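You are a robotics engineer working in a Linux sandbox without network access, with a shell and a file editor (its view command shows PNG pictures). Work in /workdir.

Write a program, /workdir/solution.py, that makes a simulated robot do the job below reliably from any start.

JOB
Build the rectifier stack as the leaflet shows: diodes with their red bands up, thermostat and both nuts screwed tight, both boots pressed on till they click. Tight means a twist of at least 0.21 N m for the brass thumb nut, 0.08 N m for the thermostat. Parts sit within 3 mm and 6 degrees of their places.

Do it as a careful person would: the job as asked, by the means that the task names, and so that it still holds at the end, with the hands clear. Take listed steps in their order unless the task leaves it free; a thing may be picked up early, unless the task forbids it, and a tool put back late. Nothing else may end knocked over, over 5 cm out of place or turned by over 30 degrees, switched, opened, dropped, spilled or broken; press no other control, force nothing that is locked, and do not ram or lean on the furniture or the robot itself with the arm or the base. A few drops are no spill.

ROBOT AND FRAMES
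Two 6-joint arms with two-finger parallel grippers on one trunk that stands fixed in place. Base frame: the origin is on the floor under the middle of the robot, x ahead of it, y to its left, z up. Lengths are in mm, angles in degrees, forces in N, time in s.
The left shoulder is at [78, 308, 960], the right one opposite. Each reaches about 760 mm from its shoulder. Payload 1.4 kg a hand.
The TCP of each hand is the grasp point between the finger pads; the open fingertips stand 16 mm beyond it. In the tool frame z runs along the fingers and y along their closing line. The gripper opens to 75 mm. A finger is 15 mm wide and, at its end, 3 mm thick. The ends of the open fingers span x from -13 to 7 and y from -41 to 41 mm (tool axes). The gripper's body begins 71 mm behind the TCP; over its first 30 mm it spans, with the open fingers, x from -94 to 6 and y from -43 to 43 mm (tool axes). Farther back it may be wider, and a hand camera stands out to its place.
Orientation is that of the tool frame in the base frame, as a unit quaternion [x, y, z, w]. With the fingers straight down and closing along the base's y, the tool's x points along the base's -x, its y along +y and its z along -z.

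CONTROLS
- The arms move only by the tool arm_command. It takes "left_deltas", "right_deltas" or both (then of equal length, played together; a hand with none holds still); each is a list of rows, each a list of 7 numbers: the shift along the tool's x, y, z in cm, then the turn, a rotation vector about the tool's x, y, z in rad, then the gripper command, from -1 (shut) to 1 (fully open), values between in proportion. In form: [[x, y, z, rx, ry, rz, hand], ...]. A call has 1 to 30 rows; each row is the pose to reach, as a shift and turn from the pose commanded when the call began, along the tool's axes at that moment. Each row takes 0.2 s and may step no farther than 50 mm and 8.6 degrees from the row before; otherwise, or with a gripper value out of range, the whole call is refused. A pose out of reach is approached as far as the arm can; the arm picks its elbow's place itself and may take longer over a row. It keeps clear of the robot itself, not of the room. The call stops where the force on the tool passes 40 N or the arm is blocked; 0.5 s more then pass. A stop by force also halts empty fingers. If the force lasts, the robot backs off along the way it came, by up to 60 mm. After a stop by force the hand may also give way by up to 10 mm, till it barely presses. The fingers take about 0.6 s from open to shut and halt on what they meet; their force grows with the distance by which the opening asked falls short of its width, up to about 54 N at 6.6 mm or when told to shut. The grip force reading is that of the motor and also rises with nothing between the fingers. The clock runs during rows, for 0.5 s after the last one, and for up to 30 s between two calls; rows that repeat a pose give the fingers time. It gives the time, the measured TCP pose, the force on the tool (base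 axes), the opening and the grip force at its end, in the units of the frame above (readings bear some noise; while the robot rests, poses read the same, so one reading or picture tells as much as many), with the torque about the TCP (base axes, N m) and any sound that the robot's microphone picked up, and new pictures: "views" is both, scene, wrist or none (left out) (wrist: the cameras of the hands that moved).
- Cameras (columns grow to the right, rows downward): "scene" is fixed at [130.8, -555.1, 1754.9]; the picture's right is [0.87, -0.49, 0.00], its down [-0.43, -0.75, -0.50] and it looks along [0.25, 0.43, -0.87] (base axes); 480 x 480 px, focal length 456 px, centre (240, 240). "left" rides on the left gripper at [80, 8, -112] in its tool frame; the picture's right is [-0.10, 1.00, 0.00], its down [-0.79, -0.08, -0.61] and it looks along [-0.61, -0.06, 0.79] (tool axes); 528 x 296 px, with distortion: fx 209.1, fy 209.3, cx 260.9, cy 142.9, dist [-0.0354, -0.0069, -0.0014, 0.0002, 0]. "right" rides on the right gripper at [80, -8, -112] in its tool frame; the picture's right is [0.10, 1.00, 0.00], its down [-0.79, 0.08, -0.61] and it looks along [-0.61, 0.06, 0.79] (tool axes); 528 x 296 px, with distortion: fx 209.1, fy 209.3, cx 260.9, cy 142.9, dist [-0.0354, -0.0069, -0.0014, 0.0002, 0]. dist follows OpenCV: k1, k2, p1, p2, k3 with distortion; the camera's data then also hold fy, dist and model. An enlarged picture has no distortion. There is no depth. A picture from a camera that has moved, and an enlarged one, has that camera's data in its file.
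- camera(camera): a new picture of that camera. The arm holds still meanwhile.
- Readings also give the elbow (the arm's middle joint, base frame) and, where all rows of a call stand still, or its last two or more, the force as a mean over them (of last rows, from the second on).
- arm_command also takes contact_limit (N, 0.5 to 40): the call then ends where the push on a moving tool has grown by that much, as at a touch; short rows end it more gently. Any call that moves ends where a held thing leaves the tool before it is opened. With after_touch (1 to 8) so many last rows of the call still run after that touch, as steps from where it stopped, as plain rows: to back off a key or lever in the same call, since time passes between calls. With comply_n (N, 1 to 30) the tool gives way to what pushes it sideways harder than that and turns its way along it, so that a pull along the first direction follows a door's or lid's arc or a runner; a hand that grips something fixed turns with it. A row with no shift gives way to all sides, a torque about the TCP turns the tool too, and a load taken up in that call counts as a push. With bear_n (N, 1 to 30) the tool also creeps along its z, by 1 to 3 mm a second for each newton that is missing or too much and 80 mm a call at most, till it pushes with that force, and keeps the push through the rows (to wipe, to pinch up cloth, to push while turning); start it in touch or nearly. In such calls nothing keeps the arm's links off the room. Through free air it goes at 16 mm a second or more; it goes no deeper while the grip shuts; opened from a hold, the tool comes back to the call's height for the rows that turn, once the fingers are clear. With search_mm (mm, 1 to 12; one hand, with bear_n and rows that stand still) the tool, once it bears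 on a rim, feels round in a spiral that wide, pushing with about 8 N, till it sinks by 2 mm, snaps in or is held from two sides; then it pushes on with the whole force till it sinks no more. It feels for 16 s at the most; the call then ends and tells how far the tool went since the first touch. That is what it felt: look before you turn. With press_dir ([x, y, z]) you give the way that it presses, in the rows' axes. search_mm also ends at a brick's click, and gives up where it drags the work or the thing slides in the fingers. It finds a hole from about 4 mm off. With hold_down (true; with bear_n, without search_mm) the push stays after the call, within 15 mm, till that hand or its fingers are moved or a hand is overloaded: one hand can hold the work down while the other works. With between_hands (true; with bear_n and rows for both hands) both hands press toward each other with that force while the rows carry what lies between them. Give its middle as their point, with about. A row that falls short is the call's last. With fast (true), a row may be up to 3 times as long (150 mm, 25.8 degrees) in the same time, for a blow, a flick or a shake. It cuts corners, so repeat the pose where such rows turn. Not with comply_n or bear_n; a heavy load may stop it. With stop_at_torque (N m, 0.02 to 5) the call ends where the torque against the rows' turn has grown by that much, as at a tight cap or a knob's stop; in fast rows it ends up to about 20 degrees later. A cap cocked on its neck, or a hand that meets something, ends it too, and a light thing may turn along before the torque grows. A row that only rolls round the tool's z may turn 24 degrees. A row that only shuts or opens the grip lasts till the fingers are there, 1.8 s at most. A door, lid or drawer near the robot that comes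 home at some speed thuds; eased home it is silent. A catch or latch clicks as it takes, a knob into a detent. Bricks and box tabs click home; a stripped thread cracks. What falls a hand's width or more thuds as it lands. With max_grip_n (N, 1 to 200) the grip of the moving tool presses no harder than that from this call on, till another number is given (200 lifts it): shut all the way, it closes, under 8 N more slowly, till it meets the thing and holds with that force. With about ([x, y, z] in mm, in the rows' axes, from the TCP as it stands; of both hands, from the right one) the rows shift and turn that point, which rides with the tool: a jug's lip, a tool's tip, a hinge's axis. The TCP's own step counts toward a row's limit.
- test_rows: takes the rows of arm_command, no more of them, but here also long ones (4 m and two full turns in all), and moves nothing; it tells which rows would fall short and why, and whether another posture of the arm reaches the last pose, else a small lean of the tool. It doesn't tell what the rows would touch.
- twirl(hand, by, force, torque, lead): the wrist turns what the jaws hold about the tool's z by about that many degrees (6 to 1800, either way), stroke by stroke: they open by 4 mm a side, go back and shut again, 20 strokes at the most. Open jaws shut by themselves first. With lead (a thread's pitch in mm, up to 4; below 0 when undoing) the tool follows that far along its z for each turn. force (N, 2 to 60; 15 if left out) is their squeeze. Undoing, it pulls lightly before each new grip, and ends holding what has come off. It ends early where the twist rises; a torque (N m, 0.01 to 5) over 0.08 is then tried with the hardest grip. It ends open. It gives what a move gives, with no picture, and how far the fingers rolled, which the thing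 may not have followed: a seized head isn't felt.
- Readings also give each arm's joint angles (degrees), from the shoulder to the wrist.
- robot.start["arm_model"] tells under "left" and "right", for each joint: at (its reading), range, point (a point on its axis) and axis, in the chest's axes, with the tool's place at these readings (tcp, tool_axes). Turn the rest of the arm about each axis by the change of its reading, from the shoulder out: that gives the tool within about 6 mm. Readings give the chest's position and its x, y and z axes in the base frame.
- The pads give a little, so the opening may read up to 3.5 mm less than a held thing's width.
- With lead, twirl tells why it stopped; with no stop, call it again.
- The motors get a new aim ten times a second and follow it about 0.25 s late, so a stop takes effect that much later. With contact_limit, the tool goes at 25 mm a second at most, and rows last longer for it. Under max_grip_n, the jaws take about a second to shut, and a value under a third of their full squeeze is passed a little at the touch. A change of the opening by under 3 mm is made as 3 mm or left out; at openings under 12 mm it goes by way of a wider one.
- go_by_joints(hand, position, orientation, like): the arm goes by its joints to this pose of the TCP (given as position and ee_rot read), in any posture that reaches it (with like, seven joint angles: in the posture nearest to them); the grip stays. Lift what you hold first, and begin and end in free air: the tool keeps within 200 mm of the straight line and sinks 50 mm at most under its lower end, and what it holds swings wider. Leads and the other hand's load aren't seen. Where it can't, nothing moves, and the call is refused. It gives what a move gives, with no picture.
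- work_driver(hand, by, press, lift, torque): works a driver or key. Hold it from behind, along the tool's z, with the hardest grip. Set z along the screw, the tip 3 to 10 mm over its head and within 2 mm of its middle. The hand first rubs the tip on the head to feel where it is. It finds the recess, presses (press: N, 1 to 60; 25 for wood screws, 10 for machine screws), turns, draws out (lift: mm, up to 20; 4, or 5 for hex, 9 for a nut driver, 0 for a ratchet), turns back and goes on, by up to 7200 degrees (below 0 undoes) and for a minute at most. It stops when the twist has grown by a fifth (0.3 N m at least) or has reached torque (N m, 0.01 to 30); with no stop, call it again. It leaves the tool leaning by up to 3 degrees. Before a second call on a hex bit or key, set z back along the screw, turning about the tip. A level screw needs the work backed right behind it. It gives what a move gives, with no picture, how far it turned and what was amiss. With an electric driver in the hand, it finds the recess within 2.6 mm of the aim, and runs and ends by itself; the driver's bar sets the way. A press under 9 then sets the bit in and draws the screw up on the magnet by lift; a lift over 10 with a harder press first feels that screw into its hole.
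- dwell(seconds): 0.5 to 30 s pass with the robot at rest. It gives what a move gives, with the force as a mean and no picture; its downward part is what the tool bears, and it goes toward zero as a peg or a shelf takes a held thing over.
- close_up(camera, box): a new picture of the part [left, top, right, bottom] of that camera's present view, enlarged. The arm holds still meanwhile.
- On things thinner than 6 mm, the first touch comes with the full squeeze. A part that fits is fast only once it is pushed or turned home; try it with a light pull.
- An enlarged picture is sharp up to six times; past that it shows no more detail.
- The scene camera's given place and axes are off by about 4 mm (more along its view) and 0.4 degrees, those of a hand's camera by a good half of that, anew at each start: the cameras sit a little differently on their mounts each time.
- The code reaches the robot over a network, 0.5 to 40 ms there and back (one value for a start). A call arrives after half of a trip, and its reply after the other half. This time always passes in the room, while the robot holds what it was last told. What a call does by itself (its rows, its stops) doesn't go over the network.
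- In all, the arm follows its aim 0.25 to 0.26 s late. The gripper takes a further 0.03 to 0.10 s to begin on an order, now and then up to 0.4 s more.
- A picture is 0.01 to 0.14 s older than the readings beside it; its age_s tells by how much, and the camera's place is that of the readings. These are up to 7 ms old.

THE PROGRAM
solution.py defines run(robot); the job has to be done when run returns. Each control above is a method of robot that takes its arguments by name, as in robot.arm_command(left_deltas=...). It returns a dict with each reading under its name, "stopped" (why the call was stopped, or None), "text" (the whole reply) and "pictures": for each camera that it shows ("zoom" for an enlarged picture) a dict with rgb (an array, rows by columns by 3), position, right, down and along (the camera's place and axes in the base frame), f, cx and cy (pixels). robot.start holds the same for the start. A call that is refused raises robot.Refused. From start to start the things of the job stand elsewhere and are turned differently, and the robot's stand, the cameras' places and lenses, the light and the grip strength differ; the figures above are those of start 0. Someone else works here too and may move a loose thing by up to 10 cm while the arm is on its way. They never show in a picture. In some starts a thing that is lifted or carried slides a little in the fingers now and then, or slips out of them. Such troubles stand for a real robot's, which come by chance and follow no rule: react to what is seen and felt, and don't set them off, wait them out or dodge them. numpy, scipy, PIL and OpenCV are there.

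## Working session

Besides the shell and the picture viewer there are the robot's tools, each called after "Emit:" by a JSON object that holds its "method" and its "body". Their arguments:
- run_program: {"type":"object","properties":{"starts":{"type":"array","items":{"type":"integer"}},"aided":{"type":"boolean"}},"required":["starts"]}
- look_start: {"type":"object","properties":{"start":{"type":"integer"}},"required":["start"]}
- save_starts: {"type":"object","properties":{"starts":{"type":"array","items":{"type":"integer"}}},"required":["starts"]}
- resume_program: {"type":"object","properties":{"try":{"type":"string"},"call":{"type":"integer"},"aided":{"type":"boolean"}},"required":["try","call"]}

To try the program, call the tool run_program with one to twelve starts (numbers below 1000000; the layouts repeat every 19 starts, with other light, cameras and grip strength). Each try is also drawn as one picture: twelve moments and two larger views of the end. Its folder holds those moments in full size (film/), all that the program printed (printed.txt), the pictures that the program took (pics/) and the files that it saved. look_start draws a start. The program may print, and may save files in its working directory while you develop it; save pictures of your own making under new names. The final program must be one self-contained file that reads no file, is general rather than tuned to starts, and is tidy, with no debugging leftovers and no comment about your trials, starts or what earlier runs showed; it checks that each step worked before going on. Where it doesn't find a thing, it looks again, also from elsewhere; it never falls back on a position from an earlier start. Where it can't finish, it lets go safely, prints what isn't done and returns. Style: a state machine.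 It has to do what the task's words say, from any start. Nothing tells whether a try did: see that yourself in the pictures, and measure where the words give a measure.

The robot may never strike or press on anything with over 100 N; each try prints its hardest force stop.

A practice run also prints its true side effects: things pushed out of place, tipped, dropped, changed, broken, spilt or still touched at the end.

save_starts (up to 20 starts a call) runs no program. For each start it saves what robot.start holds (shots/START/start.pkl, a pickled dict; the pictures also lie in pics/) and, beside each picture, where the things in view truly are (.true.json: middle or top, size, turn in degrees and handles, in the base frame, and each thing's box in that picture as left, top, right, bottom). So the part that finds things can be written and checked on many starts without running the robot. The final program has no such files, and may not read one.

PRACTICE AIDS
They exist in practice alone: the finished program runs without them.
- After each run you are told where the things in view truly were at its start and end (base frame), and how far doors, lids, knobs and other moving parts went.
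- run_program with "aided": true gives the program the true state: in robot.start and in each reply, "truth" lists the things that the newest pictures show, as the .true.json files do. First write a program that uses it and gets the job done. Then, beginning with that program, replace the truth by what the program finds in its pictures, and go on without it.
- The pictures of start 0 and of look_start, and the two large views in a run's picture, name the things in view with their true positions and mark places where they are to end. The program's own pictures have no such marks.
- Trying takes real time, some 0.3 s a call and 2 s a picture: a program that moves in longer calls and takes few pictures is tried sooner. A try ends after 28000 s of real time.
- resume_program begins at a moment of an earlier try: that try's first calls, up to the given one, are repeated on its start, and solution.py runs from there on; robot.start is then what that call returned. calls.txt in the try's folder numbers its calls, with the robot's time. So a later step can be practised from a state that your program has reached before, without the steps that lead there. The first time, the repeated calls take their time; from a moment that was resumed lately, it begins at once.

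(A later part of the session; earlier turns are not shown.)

```bash
cd /workdir; ls; wc -l dev/*.py; ls runs | tail -30
```

```text
dev
pics
runs
shots
solution.py
start0
  126 dev/arm.py
   35 dev/c1.py
   37 dev/c2.py
   14 dev/c3.py
   36 dev/c4.py
   27 dev/calviews.py
   30 dev/data.py
   45 dev/dimfit.py
   18 dev/dv.py
   12 dev/e1.py
   32 dev/e2.py
   23 dev/e3.py
   35 dev/e4.py
   42 dev/e5.py
   45 dev/exp_lib.py
   22 dev/fake.py
  220 dev/find.py
  312 dev/fit.py
  191 dev/hand.py
  141 dev/kin.py
   19 dev/kin0.py
  123 dev/kin_old.py
   11 dev/logp.py
   18 dev/m1.py
  139 dev/parts.py
   12 dev/parts0.py
   13 dev/sheet.py
   16 dev/t1.py
   38 dev/t2.py
   19 dev/t_find.py
   16 dev/t_kin.py
 1867 total
006_start17
007_start0
007_start1
007_start2
007_start3
007_start4
007_start5
007_start6
007_start7
007_start8
007_start9
009_start0
009_start13
010_start1
010_start2
010_start3
010_start4
010_start5
010_start6
010_start7
010_start8
010_start9
011_start10
011_start11
011_start12
011_start14
011_start15
011_start16
011_start17
011_start18
```

```bash
cd /workdir/dev; cat kin.py fit.py
```

```text
import numpy as np
import cv2
from scipy.spatial.transform import Rotation

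# ---------------------------------------------------------------- geometry

UP = np.array([0.0, 0.0, 1.0])
TABLE_Z = 730.0


def unit(v):
    v = np.asarray(v, float)
    return v / np.linalg.norm(v)


def rot(vec):
    return Rotation.from_rotvec(vec).as_matrix()


def rotvec(R):
    return Rotation.from_matrix(R).as_rotvec()


def rot_z(a):
    c, s = np.cos(a), np.sin(a)
    return np.array([[c, -s, 0], [s, c, 0], [0, 0, 1.0]])


def rot_y(a):
    c, s = np.cos(a), np.sin(a)
    return np.array([[c, 0, s], [0, 1.0, 0], [-s, 0, c]])


def rot_x(a):
    c, s = np.cos(a), np.sin(a)
    return np.array([[1.0, 0, 0], [0, c, -s], [0, s, c]])


def pose(R=None, p=(0, 0, 0)):
    T = np.eye(4)
    if R is not None:
        T[:3, :3] = R
    T[:3, 3] = p
    return T


def inv(T):
    return pose(T[:3, :3].T, -T[:3, :3].T @ T[:3, 3])


def apply(T, pts):
    return np.asarray(pts, float) @ T[:3, :3].T + T[:3, 3]


def shifted(T, d):
    return pose(T[:3, :3], T[:3, 3] + d)


def wrap(a):
    return (a + np.pi) % (2 * np.pi) - np.pi


DOWN = np.diag([-1.0, 1.0, -1.0])


def tool_rot(heading, lean=0.0, roll=0.0):
    """Fingers down, the camera looking along `heading`; `lean` tips the fingers that way."""
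    return rot_z(heading) @ rot_y(-lean) @ rot_x(roll) @ DOWN


# -------------------------------------------------------------- kinematics

SIDE = {'left': 1.0, 'right': -1.0}
SHOULDER_Z = 960.0
UPPER_ARM = 264.0
FOREARM = float(np.hypot(245.0, 60.0))
FOREARM_BEND = float(np.arctan2(60.0, 245.0))
JOINT_LOW = np.radians([-148, -88, 2, -88, 2, -118])
JOINT_HIGH = np.radians([173, 118, 175, 88, 178, 118])
WRIST_IN_TOOL = np.array([-44.0, 0.0, -166.3])


def arm_base(hand):
    return np.array([60.0, 300.0 * SIDE[hand], SHOULDER_Z])


def arm_chain(hand, q):
    """Joint points, joint axes and the tool's pose for six joint angles."""
    s = SIDE[hand]
    steps = (((0, 0, 0), rot_z(-s * q[0]), (0, 0, -s)),
             ((20, 0, 0), rot_y(q[1]), (0, 1, 0)),
             ((0, 0, 264), rot_y(q[2] - np.pi / 2), (0, 1, 0)),
             ((245, 0, 60), rot_y(q[3] - np.pi / 2), (0, 1, 0)),
             ((0, 0, -74), rot_x(s * (q[4] - np.pi / 2)), (s, 0, 0)),
             ((0, 0, -35.3), rot_z(s * q[5]), (0, 0, s)))
    R, p = np.eye(3), arm_base(hand)
    points, axes = [], []
    for offset, turn, axis in steps:
        p = p + R @ offset
        points.append(p)
        axes.append(R @ axis)
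        R = R @ turn
    return np.array(points), np.array(axes), pose(R @ DOWN, p + R @ [-44.0, 0, -131.0])


def solve_arm(hand, T):
    """Joint angles (elbow up) for tool poses, and how many mm of reach are left over."""
    s = SIDE[hand]
    wrist = T[..., :3, :3] @ WRIST_IN_TOOL + T[..., :3, 3] - arm_base(hand)
    azimuth = np.arctan2(wrist[..., 1], wrist[..., 0])
    c, n = np.cos(azimuth)[..., None], np.sin(azimuth)[..., None]
    R = T[..., :3, :3] @ DOWN
    ahead, across = c * R[..., 0, :] + n * R[..., 1, :], c * R[..., 1, :] - n * R[..., 0, :]
    pitch = np.arctan2(ahead[..., 2], R[..., 2, 2])
    roll = -np.arcsin(np.clip(across[..., 2], -1, 1))
    spin = np.arctan2(across[..., 0], across[..., 1])
    r = np.hypot(wrist[..., 0], wrist[..., 1]) - 20 + 74 * np.sin(pitch)
    z = wrist[..., 2] + 74 * np.cos(pitch)
    d = np.hypot(r, z)
    elbow = np.arccos(np.clip((d * d - UPPER_ARM ** 2 - FOREARM ** 2) / (2 * UPPER_ARM * FOREARM), -1, 1))
    q2 = np.arctan2(r, z) - np.arctan2(FOREARM * np.sin(elbow), UPPER_ARM + FOREARM * np.cos(elbow))
    q3 = elbow + FOREARM_BEND
    q = np.stack([-s * azimuth, q2, q3, pitch - q2 - q3 + np.pi, np.pi / 2 + s * roll, s * spin], -1)
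    return q, UPPER_ARM + FOREARM - d


def slack(hand, T):
    """Room left to the nearest limit of the arm: mm of reach or degrees of a joint."""
    q, spare = solve_arm(hand, T)
    return np.minimum(spare, np.degrees(np.minimum(q - JOINT_LOW, JOINT_HIGH - q).min(-1)))


def blend(A, B, t):
    """The pose at share t of the straight way from A to B."""
    return pose(A[:3, :3] @ rot(t * rotvec(A[:3, :3].T @ B[:3, :3])), A[:3, 3] + t * (B[:3, 3] - A[:3, 3]))


def apart(A, B):
    """Distance (mm) and angle (degrees) between two poses."""
    cos = (np.trace(A[:3, :3].T @ B[:3, :3]) - 1) / 2
    return np.linalg.norm(A[:3, 3] - B[:3, 3]), np.degrees(np.arccos(np.clip(cos, -1, 1)))

# ------------------------------------------------------------------ shapes


class Shape:
    """Sharp edges and solids of a rigid thing, in its own frame (z up)."""

    def __init__(self):
        self.lines, self.rings, self.cones, self.boxes, self.drums = [], [], [], [], []

    def loop(self, corners, z):
        pts = [(x, y, z) for x, y in corners]
        self.lines += list(zip(pts, pts[1:] + pts[:1]))
        return self

    def slab(self, corners, z0, z1):
        return self.loop(corners, z0).loop(corners, z1)

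    def block(self, x0, x1, y0, y1, z0, z1):
        self.boxes.append((x0, y0, z0, x1, y1, z1))
        return self

    def ring(self, x, y, z, r):
        self.rings.append((x, y, z, r))
        return self

    def drum(self, x, y, r, z0, z1, rims=(0, 1)):
        self.drums.append((x, y, r, z0, z1))
        self.cones.append((x, y, r, z0, z1))
        for k in rims:
            self.ring(x, y, (z0, z1)[k], r)
        return self

    def add(self, other, x=0.0, y=0.0, z=0.0, edges=True):
        d = np.array([x, y, z])
        if edges:
            self.lines += [(d + a, d + b) for a, b in other.lines]
            self.rings += [(a + x, b + y, c + z, r) for a, b, c, r in other.rings]
            self.cones += [(a + x, b + y, r, c + z, e + z) for a, b, r, c, e in other.cones]
        self.drums += [(a + x, b + y, r, c + z, e + z) for a, b, r, c, e in other.drums]
        self.boxes += [tuple(np.add(b, np.tile(d, 2))) for b in other.boxes]
        return self

    def outline(self, eye, step):
        """Points and directions of the edges that an eye at `eye` could see."""
        lines = list(self.lines)
        for x, y, r, z0, z1 in self.cones:
            dx, dy = eye[0] - x, eye[1] - y
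            dist = np.hypot(dx, dy)
            if dist > 1.05 * r:
                for side in (-1, 1):
                    a = np.arctan2(dy, dx) + side * np.arccos(r / dist)
                    u, v = x + r * np.cos(a), y + r * np.sin(a)
                    lines.append(((u, v, z0), (u, v, z1)))
        pts, dirs = [], []
        for a, b in lines:
            a, d = np.asarray(a, float), np.subtract(b, a)
            length = np.linalg.norm(d)
            n = int(np.clip(length / step, 2, 40))
            pts.append(a + np.outer((np.arange(n) + 0.5) / n, d))
            dirs.append(np.tile(d / length, (n, 1)))
        for x, y, z, r in self.rings:
            n = int(np.clip(2 * np.pi * r / step, 12, 64))
            a = np.arange(n) * 2 * np.pi / n
            pts.append(np.c_[x + r * np.cos(a), y + r * np.sin(a), np.full(n, z)])
            dirs.append(np.c_[-np.sin(a), np.cos(a), np.zeros(n)])
        pts, dirs = np.vstack(pts), np.vstack(dirs)
        seen = ~self.hides(eye, pts, -0.25)
        return pts[seen], dirs[seen]

    def hides(self, eye, pts, grow=0.0):
        """Which of the points lie behind one of the solids, each grown by `grow`."""
        d = pts - eye
        d = np.where(np.abs(d) < 1e-9, 1e-9, d)
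        behind = np.zeros(len(pts), bool)
        for box in self.boxes:
            t0 = (np.array(box[:3]) - grow - eye) / d
            t1 = (np.array(box[3:]) + grow - eye) / d
            near, far = np.minimum(t0, t1).max(1), np.maximum(t0, t1).min(1)
            behind |= (near < far) & (near < 1) & (far > 0)
        flat = d[:, 0] ** 2 + d[:, 1] ** 2
        for x, y, r, z0, z1 in self.drums:
            ex, ey = eye[0] - x, eye[1] - y
            mid = -(ex * d[:, 0] + ey * d[:, 1]) / flat
            gap = mid ** 2 - (ex * ex + ey * ey - (r + grow) ** 2) / flat
            half = np.sqrt(np.maximum(gap, 0))
            t0, t1 = (z0 - grow - eye[2]) / d[:, 2], (z1 + grow - eye[2]) / d[:, 2]
            near = np.maximum(mid - half, np.minimum(t0, t1))
            far = np.minimum(mid + half, np.maximum(t0, t1))
            behind |= (gap > 0) & (near < far) & (near < 1) & (far > 0)
        return behind

    def distance(self, pts):
        """How far points are from the nearest solid; negative inside."""
        nearest = np.full(pts.shape[:-1], np.inf)
        for box in np.array(self.boxes).reshape(-1, 2, 3):
            out = np.maximum(box[0] - pts, pts - box[1])
            nearest = np.minimum(nearest, np.linalg.norm(np.maximum(out, 0), axis=-1) + np.minimum(out.max(-1), 0))
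        for x, y, r, z0, z1 in self.drums:
            side = np.hypot(pts[..., 0] - x, pts[..., 1] - y) - r
            end = np.maximum(z0 - pts[..., 2], pts[..., 2] - z1)
            nearest = np.minimum(nearest, np.hypot(np.maximum(side, 0), np.maximum(end, 0)) + np.minimum(np.maximum(side, end), 0))
        return nearest


def rect(x0, x1, y0, y1):
    return [(x0, y0), (x1, y0), (x1, y1), (x0, y1)]


# ---------------------------------------------------------------- pictures


class View:
    """An undistorted picture with the pose that its camera is taken to have."""

    def __init__(self, picture, T):
        self.rgb = np.ascontiguousarray(picture['rgb'])
        self.smooth = cv2.GaussianBlur(self.rgb.astype(np.float32), (0, 0), 0.7)
        self.f = float(picture['f'])
        self.centre = np.array([picture['cx'], picture['cy']], float) - 0.5
        self.height, self.width = self.rgb.shape[:2]
        self.T = T
        self.blocked = np.zeros((self.height, self.width), bool)
        self.colours = {}
        self._tensor = None

    @property
    def eye(self):
        return self.T[:3, 3]

    def project(self, pts):
        """Pixels and depths of points."""
        c = (np.asarray(pts, float) - self.eye) @ self.T[:3, :3]
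        depth = c[..., 2]
        return self.centre + self.f * c[..., :2] / np.maximum(depth, 1.0)[..., None], depth

    def rays(self, px):
        xy = (np.asarray(px, float) - self.centre) / self.f
        return np.concatenate([xy, np.ones(xy.shape[:-1] + (1,))], -1) @ self.T[:3, :3].T

    def on_plane(self, px, z):
        ray = self.rays(px)
        return self.eye + ray * ((z - self.eye[2]) / np.minimum(ray[..., 2], -1e-3))[..., None]

    def shows(self, pts, margin=3):
        px, depth = self.project(pts)
        ok = (depth > 30) & (px > margin).all(-1) & (px < (self.width - 1 - margin, self.height - 1 - margin)).all(-1)
        at = np.where(ok[..., None], px, 0).round().astype(int)
        return ok & ~self.blocked[at[..., 1], at[..., 0]]

    def sample(self, px, image=None):
        px = np.asarray(px, np.float32)
        grid = px.reshape(-1, px.shape[-2], 2) if px.ndim > 2 else px.reshape(1, -1, 2)
        out = cv2.remap(self.smooth if image is None else image, grid, None, cv2.INTER_LINEAR,
                        borderMode=cv2.BORDER_REPLICATE)
        return out.reshape(px.shape[:-1] + out.shape[2:])

    def edge_maps(self):
        """Saturated edge strength across each of twelve directions."""
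        if self._tensor is None:
            img = cv2.GaussianBlur(self.smooth, (0, 0), 0.9)
            img = img / np.sqrt(img.mean(2, keepdims=True) / 160 + 0.2)
            gx, gy = (cv2.Sobel(img, cv2.CV_32F, *o, scale=0.125) for o in ((1, 0), (0, 1)))
            xx, xy, yy = (gx * gx).sum(2), (gx * gy).sum(2), (gy * gy).sum(2)
            maps = []
            for a in np.arange(12) * np.pi / 12:
                c, s = float(np.cos(a)), float(np.sin(a))
                across = c * c * xx + 2 * c * s * xy + s * s * yy
                g = np.maximum(across - 3 * (xx + yy - across), 0)
                maps.append(np.where(self.blocked, 0.15, g / (g + 30)).astype(np.float32))
            self._tensor = maps
        return self._tensor


# ------------------------------------------------ fitting shapes to pictures


def hidden(view, pts, others):
    """Which points lie behind one of the other shapes, given as (shape, pose)."""
    behind = np.zeros(len(pts), bool)
    for shape, T in others:
        back = inv(T)
        behind |= shape.hides(apply(back, view.eye), apply(back, pts), 1.0)
    return behind


def visible_edges(view, shape, T, others=(), spacing=5.0):
    """Edge points of a shape at pose T that the view shows, with their pixels and normals."""
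    shape = shape[view] if isinstance(shape, dict) else shape
    eye = apply(inv(T), view.eye)
    step = spacing * max(np.linalg.norm(eye), 100.0) / view.f
    pts, dirs = shape.outline(eye, step)
    pts, dirs = apply(T, pts), dirs @ T[:3, :3].T
    ok = view.shows(pts) & ~hidden(view, pts, others)
    pts, dirs = pts[ok], dirs[ok]
    px = view.project(pts)[0]
    along = view.project(pts + 0.1 * dirs)[0] - px
    along /= np.linalg.norm(along, axis=1, keepdims=True) + 1e-9
    return pts, px, np.c_[along[:, 1], -along[:, 0]]


def find_edges(view, px, normal, reach):
    """Offset along each normal to the best colour step, and how clear that step is."""
    s = np.arange(-reach - 1.5, reach + 1.51, 0.5)
    line = px[:, None] + s[None, :, None] * normal[:, None]
    along = np.c_[-normal[:, 1], normal[:, 0]][:, None]
    profile = sum(view.sample(line + k * along) for k in (-1.6, 0, 1.6)) / 3
    slope = np.linalg.norm(profile[:, 4:] - profile[:, :-4], axis=2) / 2
    level = np.sqrt(profile[:, 2:-2].mean(2) / 160 + 0.2)
    s = s[2:-2]
    peak = np.zeros_like(slope, bool)
    peak[:, 1:-1] = (slope[:, 1:-1] >= slope[:, :-2]) & (slope[:, 1:-1] > slope[:, 2:])
    g = (slope / level) ** 2
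    clear = g / (g + 40)
    merit = np.where(peak, clear * g ** 0.1 * np.exp(-0.8 * (s / reach) ** 2), 0)
    k = np.clip(merit.argmax(1), 1, len(s) - 2)
    rows = np.arange(len(px))
    a, b, c = slope[rows, k - 1], slope[rows, k], slope[rows, k + 1]
    nudge = np.clip(0.25 * (a - c) / np.minimum(a - 2 * b + c, -1e-6), -0.25, 0.25)
    return s[k] + nudge, np.where(merit.max(1) > 0, clear[rows, k], 0)


def twist(T, move, pivot):
    """T after a shift move[:3] and a turn move[3:] about the pivot, both in base axes."""
    R = rot(move[3:])
    return pose(R, pivot + move[:3] - R @ pivot) @ T


class Fit:
    """A fitted pose, the share of edge points that agree with it, and its spread."""

    def __init__(self, T, share=0.0, count=0, cov=None, pivot=None, cost=0.0):
        self.T, self.share, self.count, self.cov, self.pivot, self.cost = T, share, count, cov, pivot, cost

    @property
    def merit(self):
        return self.share - 0.006 * self.cost

    def spread(self, point):
        """Standard deviations (x, y, z) of where the fit puts a point."""
        if self.cov is None:
            return np.full(3, np.inf)
        J = np.c_[np.eye(3), np.cross(np.eye(3), point - self.pivot).T]
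        return np.sqrt(np.diag(J @ self.cov @ J.T))


def refine(views, shape, guess, sigma, pivot, others=(), start=None, reaches=(5, 3.5, 2.5, 2, 2)):
    """Robust least-squares fit of a shape's edges; sigma holds the doubt in the guess (mm, degrees)."""
    prior = np.diag(1 / (np.asarray(sigma, float) * np.repeat([1, np.pi / 180], 3)) ** 2)
    move = np.zeros(6) if start is None else start.copy()
    for reach in reaches:
        T = twist(guess, move, pivot)
        rows, offsets, clears = [], [], []
        for view in views:
            pts, px, normal = visible_edges(view, shape, T, others)
            if len(pts) < 3:
                continue
            offset, clear = find_edges(view, px, normal, reach)
            depth = view.project(pts)[1]
            across = np.c_[normal, -(normal * (px - view.centre)).sum(1) / view.f] * (view.f / depth)[:, None]
            across = across @ view.T[:3, :3].T
            rows.append(np.c_[across, np.cross(pts - pivot - move[:3], across)])
            offsets.append(offset)
            clears.append(clear)
        if sum(map(len, rows)) < 10:
            return Fit(T)
        J, offset, clear = np.vstack(rows), np.concatenate(offsets), np.concatenate(clears)
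        step = np.zeros(6)
        for scale in (reach / 2, reach / 3, reach / 4, reach / 5):
            w = clear / (1 + ((offset - J @ step) / scale) ** 2) ** 2 / 0.6 ** 2
            H = J.T @ (w[:, None] * J) + prior
            step = np.linalg.solve(H, J.T @ (w * offset) - prior @ move)
        move += step
    agree = clear * np.exp(-0.5 * ((offset - J @ step) / 0.7) ** 2)
    return Fit(twist(guess, move, pivot), agree.mean(), len(agree), np.linalg.inv(H), pivot,
               min(move @ prior @ move, 60.0))


def best_shifts(view, shape, T, others, reach, count):
    """The shifts in the picture (pixels) at which the shape's edges match best."""
    pts, px, normal = visible_edges(view, shape, T, others)
    if len(pts) < 10:
        return [], None
    keep = np.linspace(0, len(pts) - 1, min(len(pts), 260)).astype(int)
    maps = [np.pad(m, reach, constant_values=0.1) for m in view.edge_maps()]
    bins = (np.arctan2(normal[keep, 1], normal[keep, 0]) * 12 / np.pi).round().astype(int) % 12
    total = np.zeros((2 * reach + 1,) * 2, np.float32)
    for (u, v), k in zip(px[keep].round().astype(int), bins):
        total += maps[k][v:v + 2 * reach + 1, u:u + 2 * reach + 1]
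    total /= len(keep)
    tops = np.argwhere(total >= cv2.dilate(total, np.ones((7, 7), np.uint8)))
    tops = tops[np.argsort(-total[tops[:, 0], tops[:, 1]])[:count]]
    return [(total[v, u], np.array([u, v]) - reach) for v, u in tops], pts.mean(0)


def locate(views, shape, guess, sigma, pivot=None, others=(), reach=25, turns=(0,), tries=3):
    """Search `reach` pixels around the guess, at each of the turns about the vertical, then refine."""
    view = views[0]
    pivot = guess[:3, 3] if pivot is None else pivot
    doubt = np.diag((np.asarray(sigma, float) * np.repeat([1, np.pi / 180], 3)) ** 2)
    starts = []
    for turn in np.radians(turns):
        base = np.r_[np.cross(turn * UP, pivot - guess[:3, 3]), turn * UP]
        shifts, middle = best_shifts(view, shape, twist(guess, base, pivot), others, int(reach), tries)
        for score, shift in shifts:
            at = view.project(middle)[0]
            basis = np.r_[np.eye(3), np.cross(np.eye(3), middle - pivot)]
            J = ((view.project(middle + 0.01 * basis)[0] - at) / 0.01).T
            starts.append((score, base + doubt @ J.T @ np.linalg.solve(J @ doubt @ J.T + 0.01 * np.eye(2), shift)))
    starts = [s for _, s in sorted(starts, key=lambda s: -s[0])[:tries]] + [np.zeros(6)]
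    fits = [refine(views, shape, guess, sigma, pivot, others, s, (8, 6, 4, 3, 2.5, 2, 2)) for s in starts]
    return max(fits, key=lambda f: f.merit)
```

```bash
cd /workdir/dev; cat parts.py hand.py arm.py
```

```text
# --------------------------------------------------------------- the parts
# Each part's frame has its origin at the middle of its underside, z up as it is built in.

PLATE_Z = 45.0
STUD_X = 97.5
STUD_TOP = 110.0
PIN_Y = -53.5
TAB_X, POST_Y, POST_TOP = 57.0, -85.0, 20.0
DIODE_PITCH = 53.0
FIN_END = 66.5


def circle(r, z, n=8, x=0.0, y=0.0):
    a = (np.arange(n) + 0.5) * 2 * np.pi / n
    return np.c_[x + r * np.cos(a), y + r * np.sin(a), np.full(n, float(z))]


def grid(xs, ys, z):
    return np.array([(x, y, z) for x in xs for y in ys], float)


def base_shape():
    s = Shape().loop(rect(-120, 120, -70, 70), PLATE_Z).block(-120, 120, -70, 70, 0, PLATE_Z)
    s.lines += [((x, -70, 0), (x, 70, 0)) for x in (-120, 120)]
    for side in (-1, 1):
        s.drum(side * STUD_X, 0, 3.8, PLATE_Z, STUD_TOP - 1, rims=(0,)).ring(side * STUD_X, 0, STUD_TOP, 2.8)
        s.loop(rect(side * 88.3 - 10, side * 88.3 + 10, -63.3, -43.3), PLATE_Z)
    return s.drum(0, PIN_Y, 2.3, PLATE_Z, PLATE_Z + 8)


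def strip_shape(thick, hole):
    s = Shape().block(-113, 113, -27, 27, 0, thick)
    return s.ring(-STUD_X, 0, thick, hole).ring(STUD_X, 0, thick, hole)


def bar_shape(x):
    edge = [(-113, -27), (x - 15, -27), (x - 15, -100), (x + 15, -100), (x + 15, -27), (113, -27), (113, 27), (-113, 27)]
    s = strip_shape(4, 7.4).slab(edge, 0, 4).block(x - 15, x + 15, -100, -27, 0, 4)
    s.lines += [((x - 15, y, 4), (x + 15, y, 4)) for y in (-36, -61)]
    return s.drum(x, POST_Y, 4, 4, POST_TOP)


def locator_shape():
    s = strip_shape(6, 7.3).slab(rect(-113, 113, -27, 27), 0, 6)
    for k in (-1, 0, 1):
        s.ring(k * DIODE_PITCH, 0, 6, 21.4)
    return s


def cooler_shape():
    s = strip_shape(8, 7.2).slab(rect(-113, 113, -27, 27), 0, 8).block(-FIN_END, FIN_END, -27, 27, 8, 36)
    s.lines += [((x, y, 8), (x, y, 36)) for x in (-FIN_END, FIN_END) for y in (-27, 27)]
    s.lines += [((x, -27, z), (x, 27, z)) for x in (-FIN_END, FIN_END) for z in (8, 36)]
    return s


def tube_shape(radius, height, bore):
    return Shape().drum(0, 0, radius, 0, height).ring(0, 0, height, bore).ring(0, 0, 0, bore)


def diode_shape():
    return Shape().drum(0, 0, 21, 2, 20).ring(0, 0, 20, 16.3)


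def boot_shape():
    return Shape().drum(0, 0, 9.4, 0, 20).drum(0, 0, 6.9, 20, 23, rims=(1,)).ring(0, 0, 0, 4.6)


def thermostat_shape():
    return Shape().drum(0, 0, 11, 9, 20.3).drum(0, 0, 8.6, 0, 9, rims=(0,)).ring(0, 0, 0, 2.6)


class Look:
    """How a part shows from above in one way of lying: coloured marks, and a halo round them."""

    def __init__(self, marks, halo, rest=None, turns=1, tilt=1.0, lift=1.5):
        self.marks, self.halo = marks, np.asarray(halo, float)
        self.rest = np.eye(4) if rest is None else rest
        self.turns, self.tilt, self.lift = turns, tilt, lift


class Kind:
    """A sort of part. Long parts have no radius."""

    def __init__(self, name, count, shape, height, radius, looks):
        self.name, self.count, self.shape, self.height, self.radius, self.looks = name, count, shape, height, radius, looks


def raised(z):
    return pose(None, (0, 0, z))


def on_side(radius, height):
    """The pose of a round part that lies with its top toward x."""
    return pose(rot_y(np.pi / 2), (-height / 2, 0, radius))


def strip_halo(z):
    return np.r_[grid((-95, -30, 0, 30, 95), (-39, 39), z), grid((-126, 126), (-14, 14), z)]


def bar_kind(name, x, band):
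    marks = [('copper', grid(np.linspace(-105, 105, 7), (-18, 18), 14)), ('copper', grid((x - 8, x + 8), (-72, -93), 14)),
             (band, grid((x - 7, x + 7), (-44, -53), 14))]
    return Kind(name, 1, bar_shape(x), 4, None, [Look(marks, strip_halo(14), raised(9), 60, 7, 6)])


def boot_kind(colour):
    lying = Look([(colour, grid((-7, 0, 7), (-4, 4), 12))], circle(21, 9, 12), on_side(9.5, 23), 8)
    upright = Look([(colour, circle(4, 22, 6))], circle(19, 18, 12))
    return Kind(colour + ' boot', 1, boot_shape(), 23, 9.5, [lying, upright])


BASE = Kind('lower heat sink', 1, base_shape(), PLATE_Z, None, [Look(
    [('grey', grid(np.linspace(-105, 105, 6), (-25, 15, 55), PLATE_Z)), ('grey', grid((-50, -17, 17, 50), (-55,), PLATE_Z))],
    np.r_[grid((-90, -30, 30, 90), (-92, 92), PLATE_Z), grid((-142, 142), (-45, 0, 45), PLATE_Z)], None, 48)])
LOWER_BAR = bar_kind('lower bar', -TAB_X, 'blue')
UPPER_BAR = bar_kind('upper bar', TAB_X, 'red')
LOCATOR = Kind('locator', 1, locator_shape(), 6, None, [Look(
    [('red', grid((-106, -84, -27, 27, 84, 106), (-19, 19), 18))], strip_halo(18), raised(12), 60, 3, 5)])
COOLER = Kind('upper heat sink', 1, cooler_shape(), 36, None, [Look(
    [('black', grid((-55, -18, 18, 55), (-18, 0, 18), 30)), ('black', grid((-106, -84, 84, 106), (-17, 17), 8))],
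    np.r_[grid((-45, 0, 45), (-62, 62), 18), grid((-100, 100), (-41, 41), 8), grid((-127, 127), (-14, 14), 8)], None, 60)])
DIODE = Kind('diode', 3, diode_shape(), 20, 21, [Look(
    [('red', circle(18, 20, 12)), ('pale', circle(8, 20))], circle(33, 20, 12))])
SLEEVE = Kind('sleeve', 2, tube_shape(7, 36, 4.3), 36, 7, [
    Look([('white', circle(5.4, 36)), ('pale', np.r_[circle(2, 14, 3), circle(2, 26, 3)])], circle(15, 36, 12)),
    Look([('white', grid((-13, -4, 4, 13), (-2, 2), 12))], np.r_[grid((-12, 0, 12), (-14, 14), 8), grid((-26, 26), (0,), 8)],
         on_side(7, 36), 16)])
COLLAR = Kind('collar', 2, tube_shape(14, 8, 4.4), 8, 14, [Look([('purple', circle(9.5, 8))], circle(23, 8, 12))])
WASHER = Kind('washer', 2, tube_shape(11.8, 3, 4.95), 3, 12, [Look(
    [('slate', circle(8.5, 14))], circle(19, 14, 12), raised(12), 1, 2, 6)])
NUT = Kind('nut', 2, tube_shape(14.35, 14, 4.35), 14, 14.5, [Look([('brass', circle(9.5, 14))], circle(24, 14, 12))])
THERMOSTAT = Kind('thermostat', 1, thermostat_shape(), 20, 11, [
    Look([('orange', grid((2, 7), (-6, 0, 6), 14))], circle(24, 10, 12), on_side(11, 20), 12, 6),
    Look([('orange', circle(7, 18))], circle(21, 18, 12))])
BLUE_BOOT, RED_BOOT = boot_kind('blue'), boot_kind('red')
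LOOSE_KINDS = (LOWER_BAR, UPPER_BAR, LOCATOR, COOLER, DIODE, COLLAR, NUT, THERMOSTAT, BLUE_BOOT, RED_BOOT, WASHER, SLEEVE)

# ---------------------------------------------------------------- the hand


def camera_mount(hand):
    """The pose that the hand's camera is built to have in the tool frame."""
    s = SIDE[hand]
    along = unit([-0.609, -0.0596 * s, 0.7908])
    right = unit(np.cross([-0.787, -0.0772 * s, -0.612], along))
    return pose(np.c_[right, np.cross(along, right), along], (79.6, 7.85 * s, -111.7 + 0.5 * s))


def hand_hulls(gap):
    """Convex pieces of the gripper (tool frame) for an opening."""
    profile = ((16.0, -5.5, 2.5), (-13.0, -34.0, 8.0), (-36.0, -56.0, 18.0), (-58.0, -78.0, 27.0))
    hulls = []
    for s in (-1, 1):
        cuts = [[(x, s * (gap / 2 + y), z) for x in (7.0, back) for y in (0, thick)] for z, back, thick in profile]
        hulls += [a + b for a, b in zip(cuts, cuts[1:])]
        hulls.append([(x, s * (gap / 2 + y), z) for x in (7, -94) for y in (-50, 27) for z in (-57, -72)])
    hulls.append([(x, y, z) for x in (7, -94) for y in (-48, 48) for z in (-68, -102)])
    return [np.array(h, float) for h in hulls]


def hand_balls(hand, gap):
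    """Balls (x, y, z, radius; tool frame) that fill the fingers, the gripper, its camera and the wrist."""
    balls = []
    for s in (-1, 1):
        for z, r in ((14.5, 1.5), (11, 1.8), (7, 2.1), (2, 2.5), (-4, 3.1), (-11, 3.8), (-20, 5.4), (-32, 8), (-48, 11.5)):
            front, back = 6.5 - r, z - 21.5 + 1.4 * r
            for x in np.linspace(back, front, int(np.ceil((front - back) / (3.5 * r))) + 1):
                balls.append((x, s * (gap / 2 + r), z, r))
        balls += [(x, s * (gap / 2 + 17), -64, 10) for x in (-3, -25, -47, -69, -85)]
    balls += [(x, y, -86, 20) for x in (-14, -44, -74) for y in (-26, 0, 26)]
    balls += [(-44, 0, -125, 34), (-44, 0, -172, 48)]
    balls += [(x, 8 * SIDE[hand], -116, r) for x, r in ((10, 7), (32, 7), (54, 7), (83, 20))]
    return np.array(balls, float)


def hand_mask(view, tool, gap, grow):
    """The pixels that the gripper hides; `tool` is its pose in the view's frame."""
    mask = np.zeros((view.height, view.width), np.uint8)
    for hull in hand_hulls(gap):
        px = view.project(apply(tool, hull))[0]
        cv2.fillConvexPoly(mask, cv2.convexHull(np.clip(px, -4000, 4000).round().astype(np.int32)), 1)
    k = 2 * int(np.ceil(grow * view.f / 140)) + 1
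    return cv2.dilate(mask, cv2.getStructuringElement(cv2.MORPH_ELLIPSE, (k, k))) > 0


# ------------------------------------------------------------- calibration


class ArmModel:
    """Where the camera and the fingers truly are for a pose that the motors read.

    The unknowns are six joint offsets, the sag of four joints under their load,
    the pose of the arm's foot and the pose of the camera on its mount.
    """

    USUAL = np.r_[np.zeros(6), 0.04, 0.05, 0.35, 0.8, 0, 0, 0, 0, -0.9, 0, np.zeros(6)]
    DOUBT = np.r_[0.8, 0.8, 0.8, 2.2, 2, 2.2, 0.05, 0.2, 0.4, 0.3, 5, 4, 4, 0.5, 0.7, 0.5, 2.5, 2.5, 3, 0.25, 0.25, 0.25]
    MASSES = np.array([0.0, 1.4, 1.0, 0.47, 0.4, 0.9])

    def __init__(self, hand):
        self.hand = hand
        self.x = self.USUAL.copy()
        self.mount = camera_mount(hand)
        self.fingers = inv(self.mount)

    def loads(self, q):
        """Gravity's torque on each joint (N m)."""
        p, axes, T = arm_chain(self.hand, q)
        middles = np.array([p[1], (p[1] + p[2]) / 2, (p[2] + p[3]) / 2, p[4], p[5], apply(T, [-44, 0, -90])])
        mass = np.cumsum(self.MASSES[::-1])[::-1, None]
        lever = np.cumsum((self.MASSES[:, None] * middles)[::-1], 0)[::-1] - mass * p
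        return 0.00981 * (axes[:, 1] * lever[:, 0] - axes[:, 0] * lever[:, 1])

    def bend(self, q):
        return np.radians(self.x[:6] + np.r_[0, self.x[6:10], 0] * self.loads(q))

    def foot(self):
        return twist(np.eye(4), np.r_[self.x[10:13], np.radians(self.x[13:16])], arm_base(self.hand))

    def lens(self):
        return self.mount @ pose(rot(np.radians(self.x[19:22])), self.x[16:19])

    def camera(self, read):
        """The true pose of the camera for a tool pose as read."""
        q = solve_arm(self.hand, read)[0]
        return self.foot() @ arm_chain(self.hand, q + self.bend(q))[2] @ self.lens()

    def tool(self, read):
        return self.camera(read) @ self.fingers

    def flange(self, tool):
        """The poses to solve the arm for, to have the fingers truly at `tool`."""
        return inv(self.foot()) @ tool @ inv(self.lens() @ self.fingers)

    def command(self, tool):
        """The pose to command, to have the fingers truly at `tool`."""
        q = solve_arm(self.hand, self.flange(tool))[0]
        return arm_chain(self.hand, q - self.bend(q - self.bend(q)))[2]

    def slack(self, tool):
        """Room left to the limits of the arm at true tool poses (mm or degrees)."""
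        q, spare = solve_arm(self.hand, self.flange(tool))
        q = q - np.radians(self.x[:6])
        q_room = np.degrees(np.minimum(q - JOINT_LOW, JOINT_HIGH - q))
        elbow = np.degrees(q[..., 2] - FOREARM_BEND) + min(self.x[2], 0) - 6
        return np.minimum(np.minimum(elbow, q_room.min(-1)), np.where(spare > 0, np.inf, spare - 6))

    def sensitivity(self, read, point):
        """How a point that rides with the camera shifts and turns with each unknown."""
        q = solve_arm(self.hand, read)[0]
        p, axes, T = arm_chain(self.hand, q + self.bend(q))
        camera = T @ self.lens()

        def turns(axis, origin):
            return np.radians(np.c_[np.cross(axis, point - origin), axis])

        joints = turns(axes, p)
        return np.vstack([joints, (joints * self.loads(q)[:, None])[1:5],
                          np.eye(3, 6), turns(np.eye(3), arm_base(self.hand)),
                          np.c_[camera[:3, :3].T, np.zeros((3, 3))], turns(camera[:3, :3].T, camera[:3, 3])]).T


class Calibration:
    """Estimates both arms' models, and the base's pose, from pictures of the base."""

    NOISE = np.diag(np.r_[[0.6] * 3, np.radians([0.13] * 3)] ** 2)

    def __init__(self, models, base):
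        self.models, self.base, self.sightings = models, base, []
        self.n = len(ArmModel.USUAL)
        self.prior = np.diag(1 / np.r_[ArmModel.DOUBT, ArmModel.DOUBT, 60, 60, 0.3] ** 2)
        self.cov = np.linalg.inv(self.prior)

    def top(self):
        return apply(self.base, [0, 0, PLATE_Z])

    def slope(self, hand, read):
        """How the base's pose as seen, less its pose as assumed, changes with each unknown."""
        J = np.zeros((6, 2 * self.n + 3))
        first = self.n * list(SIDE).index(hand)
        J[:, first:first + self.n] = self.models[hand].sensitivity(read, self.top())
        J[[0, 1, 5], [-3, -2, -1]] = -1
        return J

    def doubt(self, hand, read):
        """Standard deviations (mm, degrees) of where a picture from that pose will show the base."""
        J = self.slope(hand, read)
        return np.sqrt(np.diag(J @ self.cov @ J.T + self.NOISE)) * np.repeat([1, 180 / np.pi], 3)

    def gain(self, hand, read, noise):
        J = self.slope(hand, read)
        return np.linalg.slogdet(np.eye(6) + np.linalg.solve(noise + self.NOISE, J @ self.cov @ J.T))[1]

    def add(self, hand, view, fit):
        self.sightings.append((hand, view.read, inv(view.T) @ fit.T, 4 * fit.cov + self.NOISE))
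        for _ in range(3):
            self.improve()

    def improve(self):
        H = self.prior.copy()
        g = self.prior @ np.concatenate([m.USUAL - m.x for m in self.models.values()] + [np.zeros(3)])
        for hand, read, seen, cov in self.sightings:
            T = self.models[hand].camera(read) @ seen
            error = np.r_[apply(T, [0, 0, PLATE_Z]) - self.top(), rotvec(T[:3, :3] @ self.base[:3, :3].T)]
            W = np.linalg.inv(cov)
            W = W / max(1.0, error @ W @ error / 25) ** (0.5 if len(self.sightings) < 6 else 1.0)
            J = self.slope(hand, read)
            H += J.T @ W @ J
            g -= J.T @ W @ error
        self.cov = np.linalg.inv(H)
        step = self.cov @ g
        for k, model in enumerate(self.models.values()):
            model.x = model.x + step[k * self.n:(k + 1) * self.n]
        self.base = twist(self.base, np.array([step[-3], step[-2], 0, 0, 0, step[-1]]), self.top())


def finger_shape(gap):
    """The outline of both fingertips as the hand's camera sees it (tool frame)."""
    outer = ((6.5, 2.4, 15.6), (6.5, 2.95, 13.5), (6.5, 4.68, 4), (6.5, 6.42, -6), (6.5, 8.1, -14))
    back = ((5, -0.19, 16), (-5.5, -0.15, 16), (-13, -0.12, 8.5), (-25, 0.35, -4))
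    end = ((6.5, 0.2, 15.15), (6.5, 1.0, 15.9), (6.5, 1.9, 16))
    shape = Shape()
    for s in (-1, 1):
        for chain in (outer, back, end):
            pts = [(x, s * (gap / 2 + y), z) for x, y, z in chain]
            shape.lines += list(zip(pts, pts[1:]))
    return shape

# ------------------------------------------------------------------ an arm

FULL_GAP = 75.0


class Arm:
    """One arm. Its methods take true poses of the fingers."""

    def __init__(self, robot, hand):
        self.robot, self.hand, self.side = robot, hand, SIDE[hand]
        self.model = ArmModel(hand)
        self.reply = robot.start
        self.commanded = self.read()
        self.opening = self.gap
        self.lens = robot.start['pictures'][hand]
        self.balance = np.ones(3, np.float32)

    def read(self):
        R = Rotation.from_quat(self.reply[self.hand + '_ee_rot']).as_matrix()
        return pose(R, self.reply[self.hand + '_position'])

    @property
    def gap(self):
        return float(self.reply[self.hand + '_finger_gap'])

    @property
    def force(self):
        return np.array(self.reply[self.hand + '_force'], float)

    @property
    def tool(self):
        return self.model.tool(self.read())

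    @property
    def aim(self):
        return self.model.tool(self.commanded)

    def play(self, commands, openings=None, **options):
        """One call with these poses (as the motors read them); gives why it stopped, if it did."""
        openings = [self.opening] * len(commands) if openings is None else openings
        back = inv(self.commanded)
        rows = []
        for T, opening in zip(commands, openings):
            D = back @ T
            grip = np.clip(2 * opening / FULL_GAP - 1, -1, 1)
            rows.append([float(v) for v in (*D[:3, 3] / 10, *rotvec(D[:3, :3]), grip)])
        self.reply = self.robot.arm_command(**{self.hand + '_deltas': rows}, **options)
        self.opening = openings[-1]
        self.commanded = commands[-1]
        off, turned = apart(self.commanded, self.read())
        if self.reply['stopped'] or off > 6 or turned > 2.5:
            self.commanded = self.read()
        return self.reply['stopped']

    def follow(self, way, step=35.0, **options):
        """Go along way(t), t from 0 to 1, given as poses to command."""
        shares = np.linspace(0, 1, 13)
        poses = [way(t) for t in shares]
        cost = np.cumsum([0] + [max(d / step, a / min(7.0, step / 3), 1e-6)
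                                for d, a in (apart(A, B) for A, B in zip(poses, poses[1:]))])
        n = int(np.ceil(cost[-1]))
        marks = np.linspace(0, 1, n + 1)[1:] if n < 3 else np.r_[0.4, np.linspace(1.2, n - 0.2, n), n + 0.6, n + 1] / (n + 1)
        commands = [way(t) for t in np.interp(marks * cost[-1], cost, shares)]
        for k in range(0, len(commands), 24):
            part, last = [], self.commanded
            for T in commands[k:k + 24]:
                d, a = apart(last, T)
                pieces = int(max(np.ceil(d / 48), np.ceil(a / 8.3), 1))
                part += [blend(last, T, (i + 1) / pieces) for i in range(pieces)]
                last = T
            for j in range(0, len(part), 30):
                stopped = self.play(part[j:j + 30], **options)
                if stopped:
                    return stopped
        return None

    def swing(self, tool, step=40.0):
        """Go to a pose by turning each joint evenly."""
        q0 = solve_arm(self.hand, self.commanded)[0]
        q1 = solve_arm(self.hand, self.model.command(tool))[0]
        return self.follow(lambda t: arm_chain(self.hand, q0 + t * (q1 - q0))[2], step)

    def line(self, tool, step=25.0, **options):
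        """Go straight to a pose."""
        start = self.aim
        return self.follow(lambda t: self.model.command(blend(start, tool, t)), step, **options)

    def grip(self, opening, **options):
        """Move the fingers and wait for them."""
        self.play([self.commanded] * 3, [opening] * 3, **options)
        return self.gap

    def picture(self, points=None, margin=12.0, grow=1.5):
        """A view enlarged to the given points and a margin (mm) round them; else of all above the gripper."""
        height, width = self.lens['rgb'].shape[:2]
        centre, f = np.array([self.lens['cx'], self.lens['cy']]), self.lens['f']
        low, high = centre + f * np.array([-0.93, -0.68]), centre + f * np.array([0.93, 0.36])
        if points is not None:
            c = apply(inv(self.model.camera(self.read())), points)
            depth = np.maximum(c[:, 2:], 30)
            xy = np.clip(c[:, :2] / depth, -1.3, 1.3)
            px = centre + f * xy * (1 + self.lens['dist'][0] * (xy ** 2).sum(1, keepdims=True))
            low, high = (np.clip(v, 0, (width, centre[1] + 0.4 * f)) for v in
                         ((px - f * margin / depth).min(0), (px + f * margin / depth).max(0)))
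        size = np.array([width, height], float)
        half = size * np.clip(((high - low) / size).max(), 1 / 5.5, 1) / 2
        middle = np.clip((low + high) / 2, half, size - half)
        box = [float(v) for v in (*(middle - half), *(middle + half))]
        shot = self.robot.close_up(camera=self.hand, box=box)['pictures']['zoom']
        return self.view_of(shot, grow)

    def view_of(self, shot, grow=1.5):
        u, _, vt = np.linalg.svd(np.c_[shot['right'], shot['down'], shot['along']])
        read = pose(u @ vt, shot['position']) @ inv(self.model.mount)
        view = View(shot, self.model.camera(read))
        view.read, view.arm = read, self
        view.blocked = hand_mask(view, view.T @ self.model.fingers, self.gap, grow)
        return view


def polar_pose(hand, azimuth, radius, z, lean=0.0, turn=0.0):
    """A tool pose by its bearing (degrees, outward positive) and distance from the arm's axis."""
    a = np.radians(azimuth) * SIDE[hand]
    p = arm_base(hand) + radius * np.array([np.cos(a), np.sin(a), 0])
    return pose(tool_rot(a + np.radians(turn), np.radians(lean)), (p[0], p[1], z))
```

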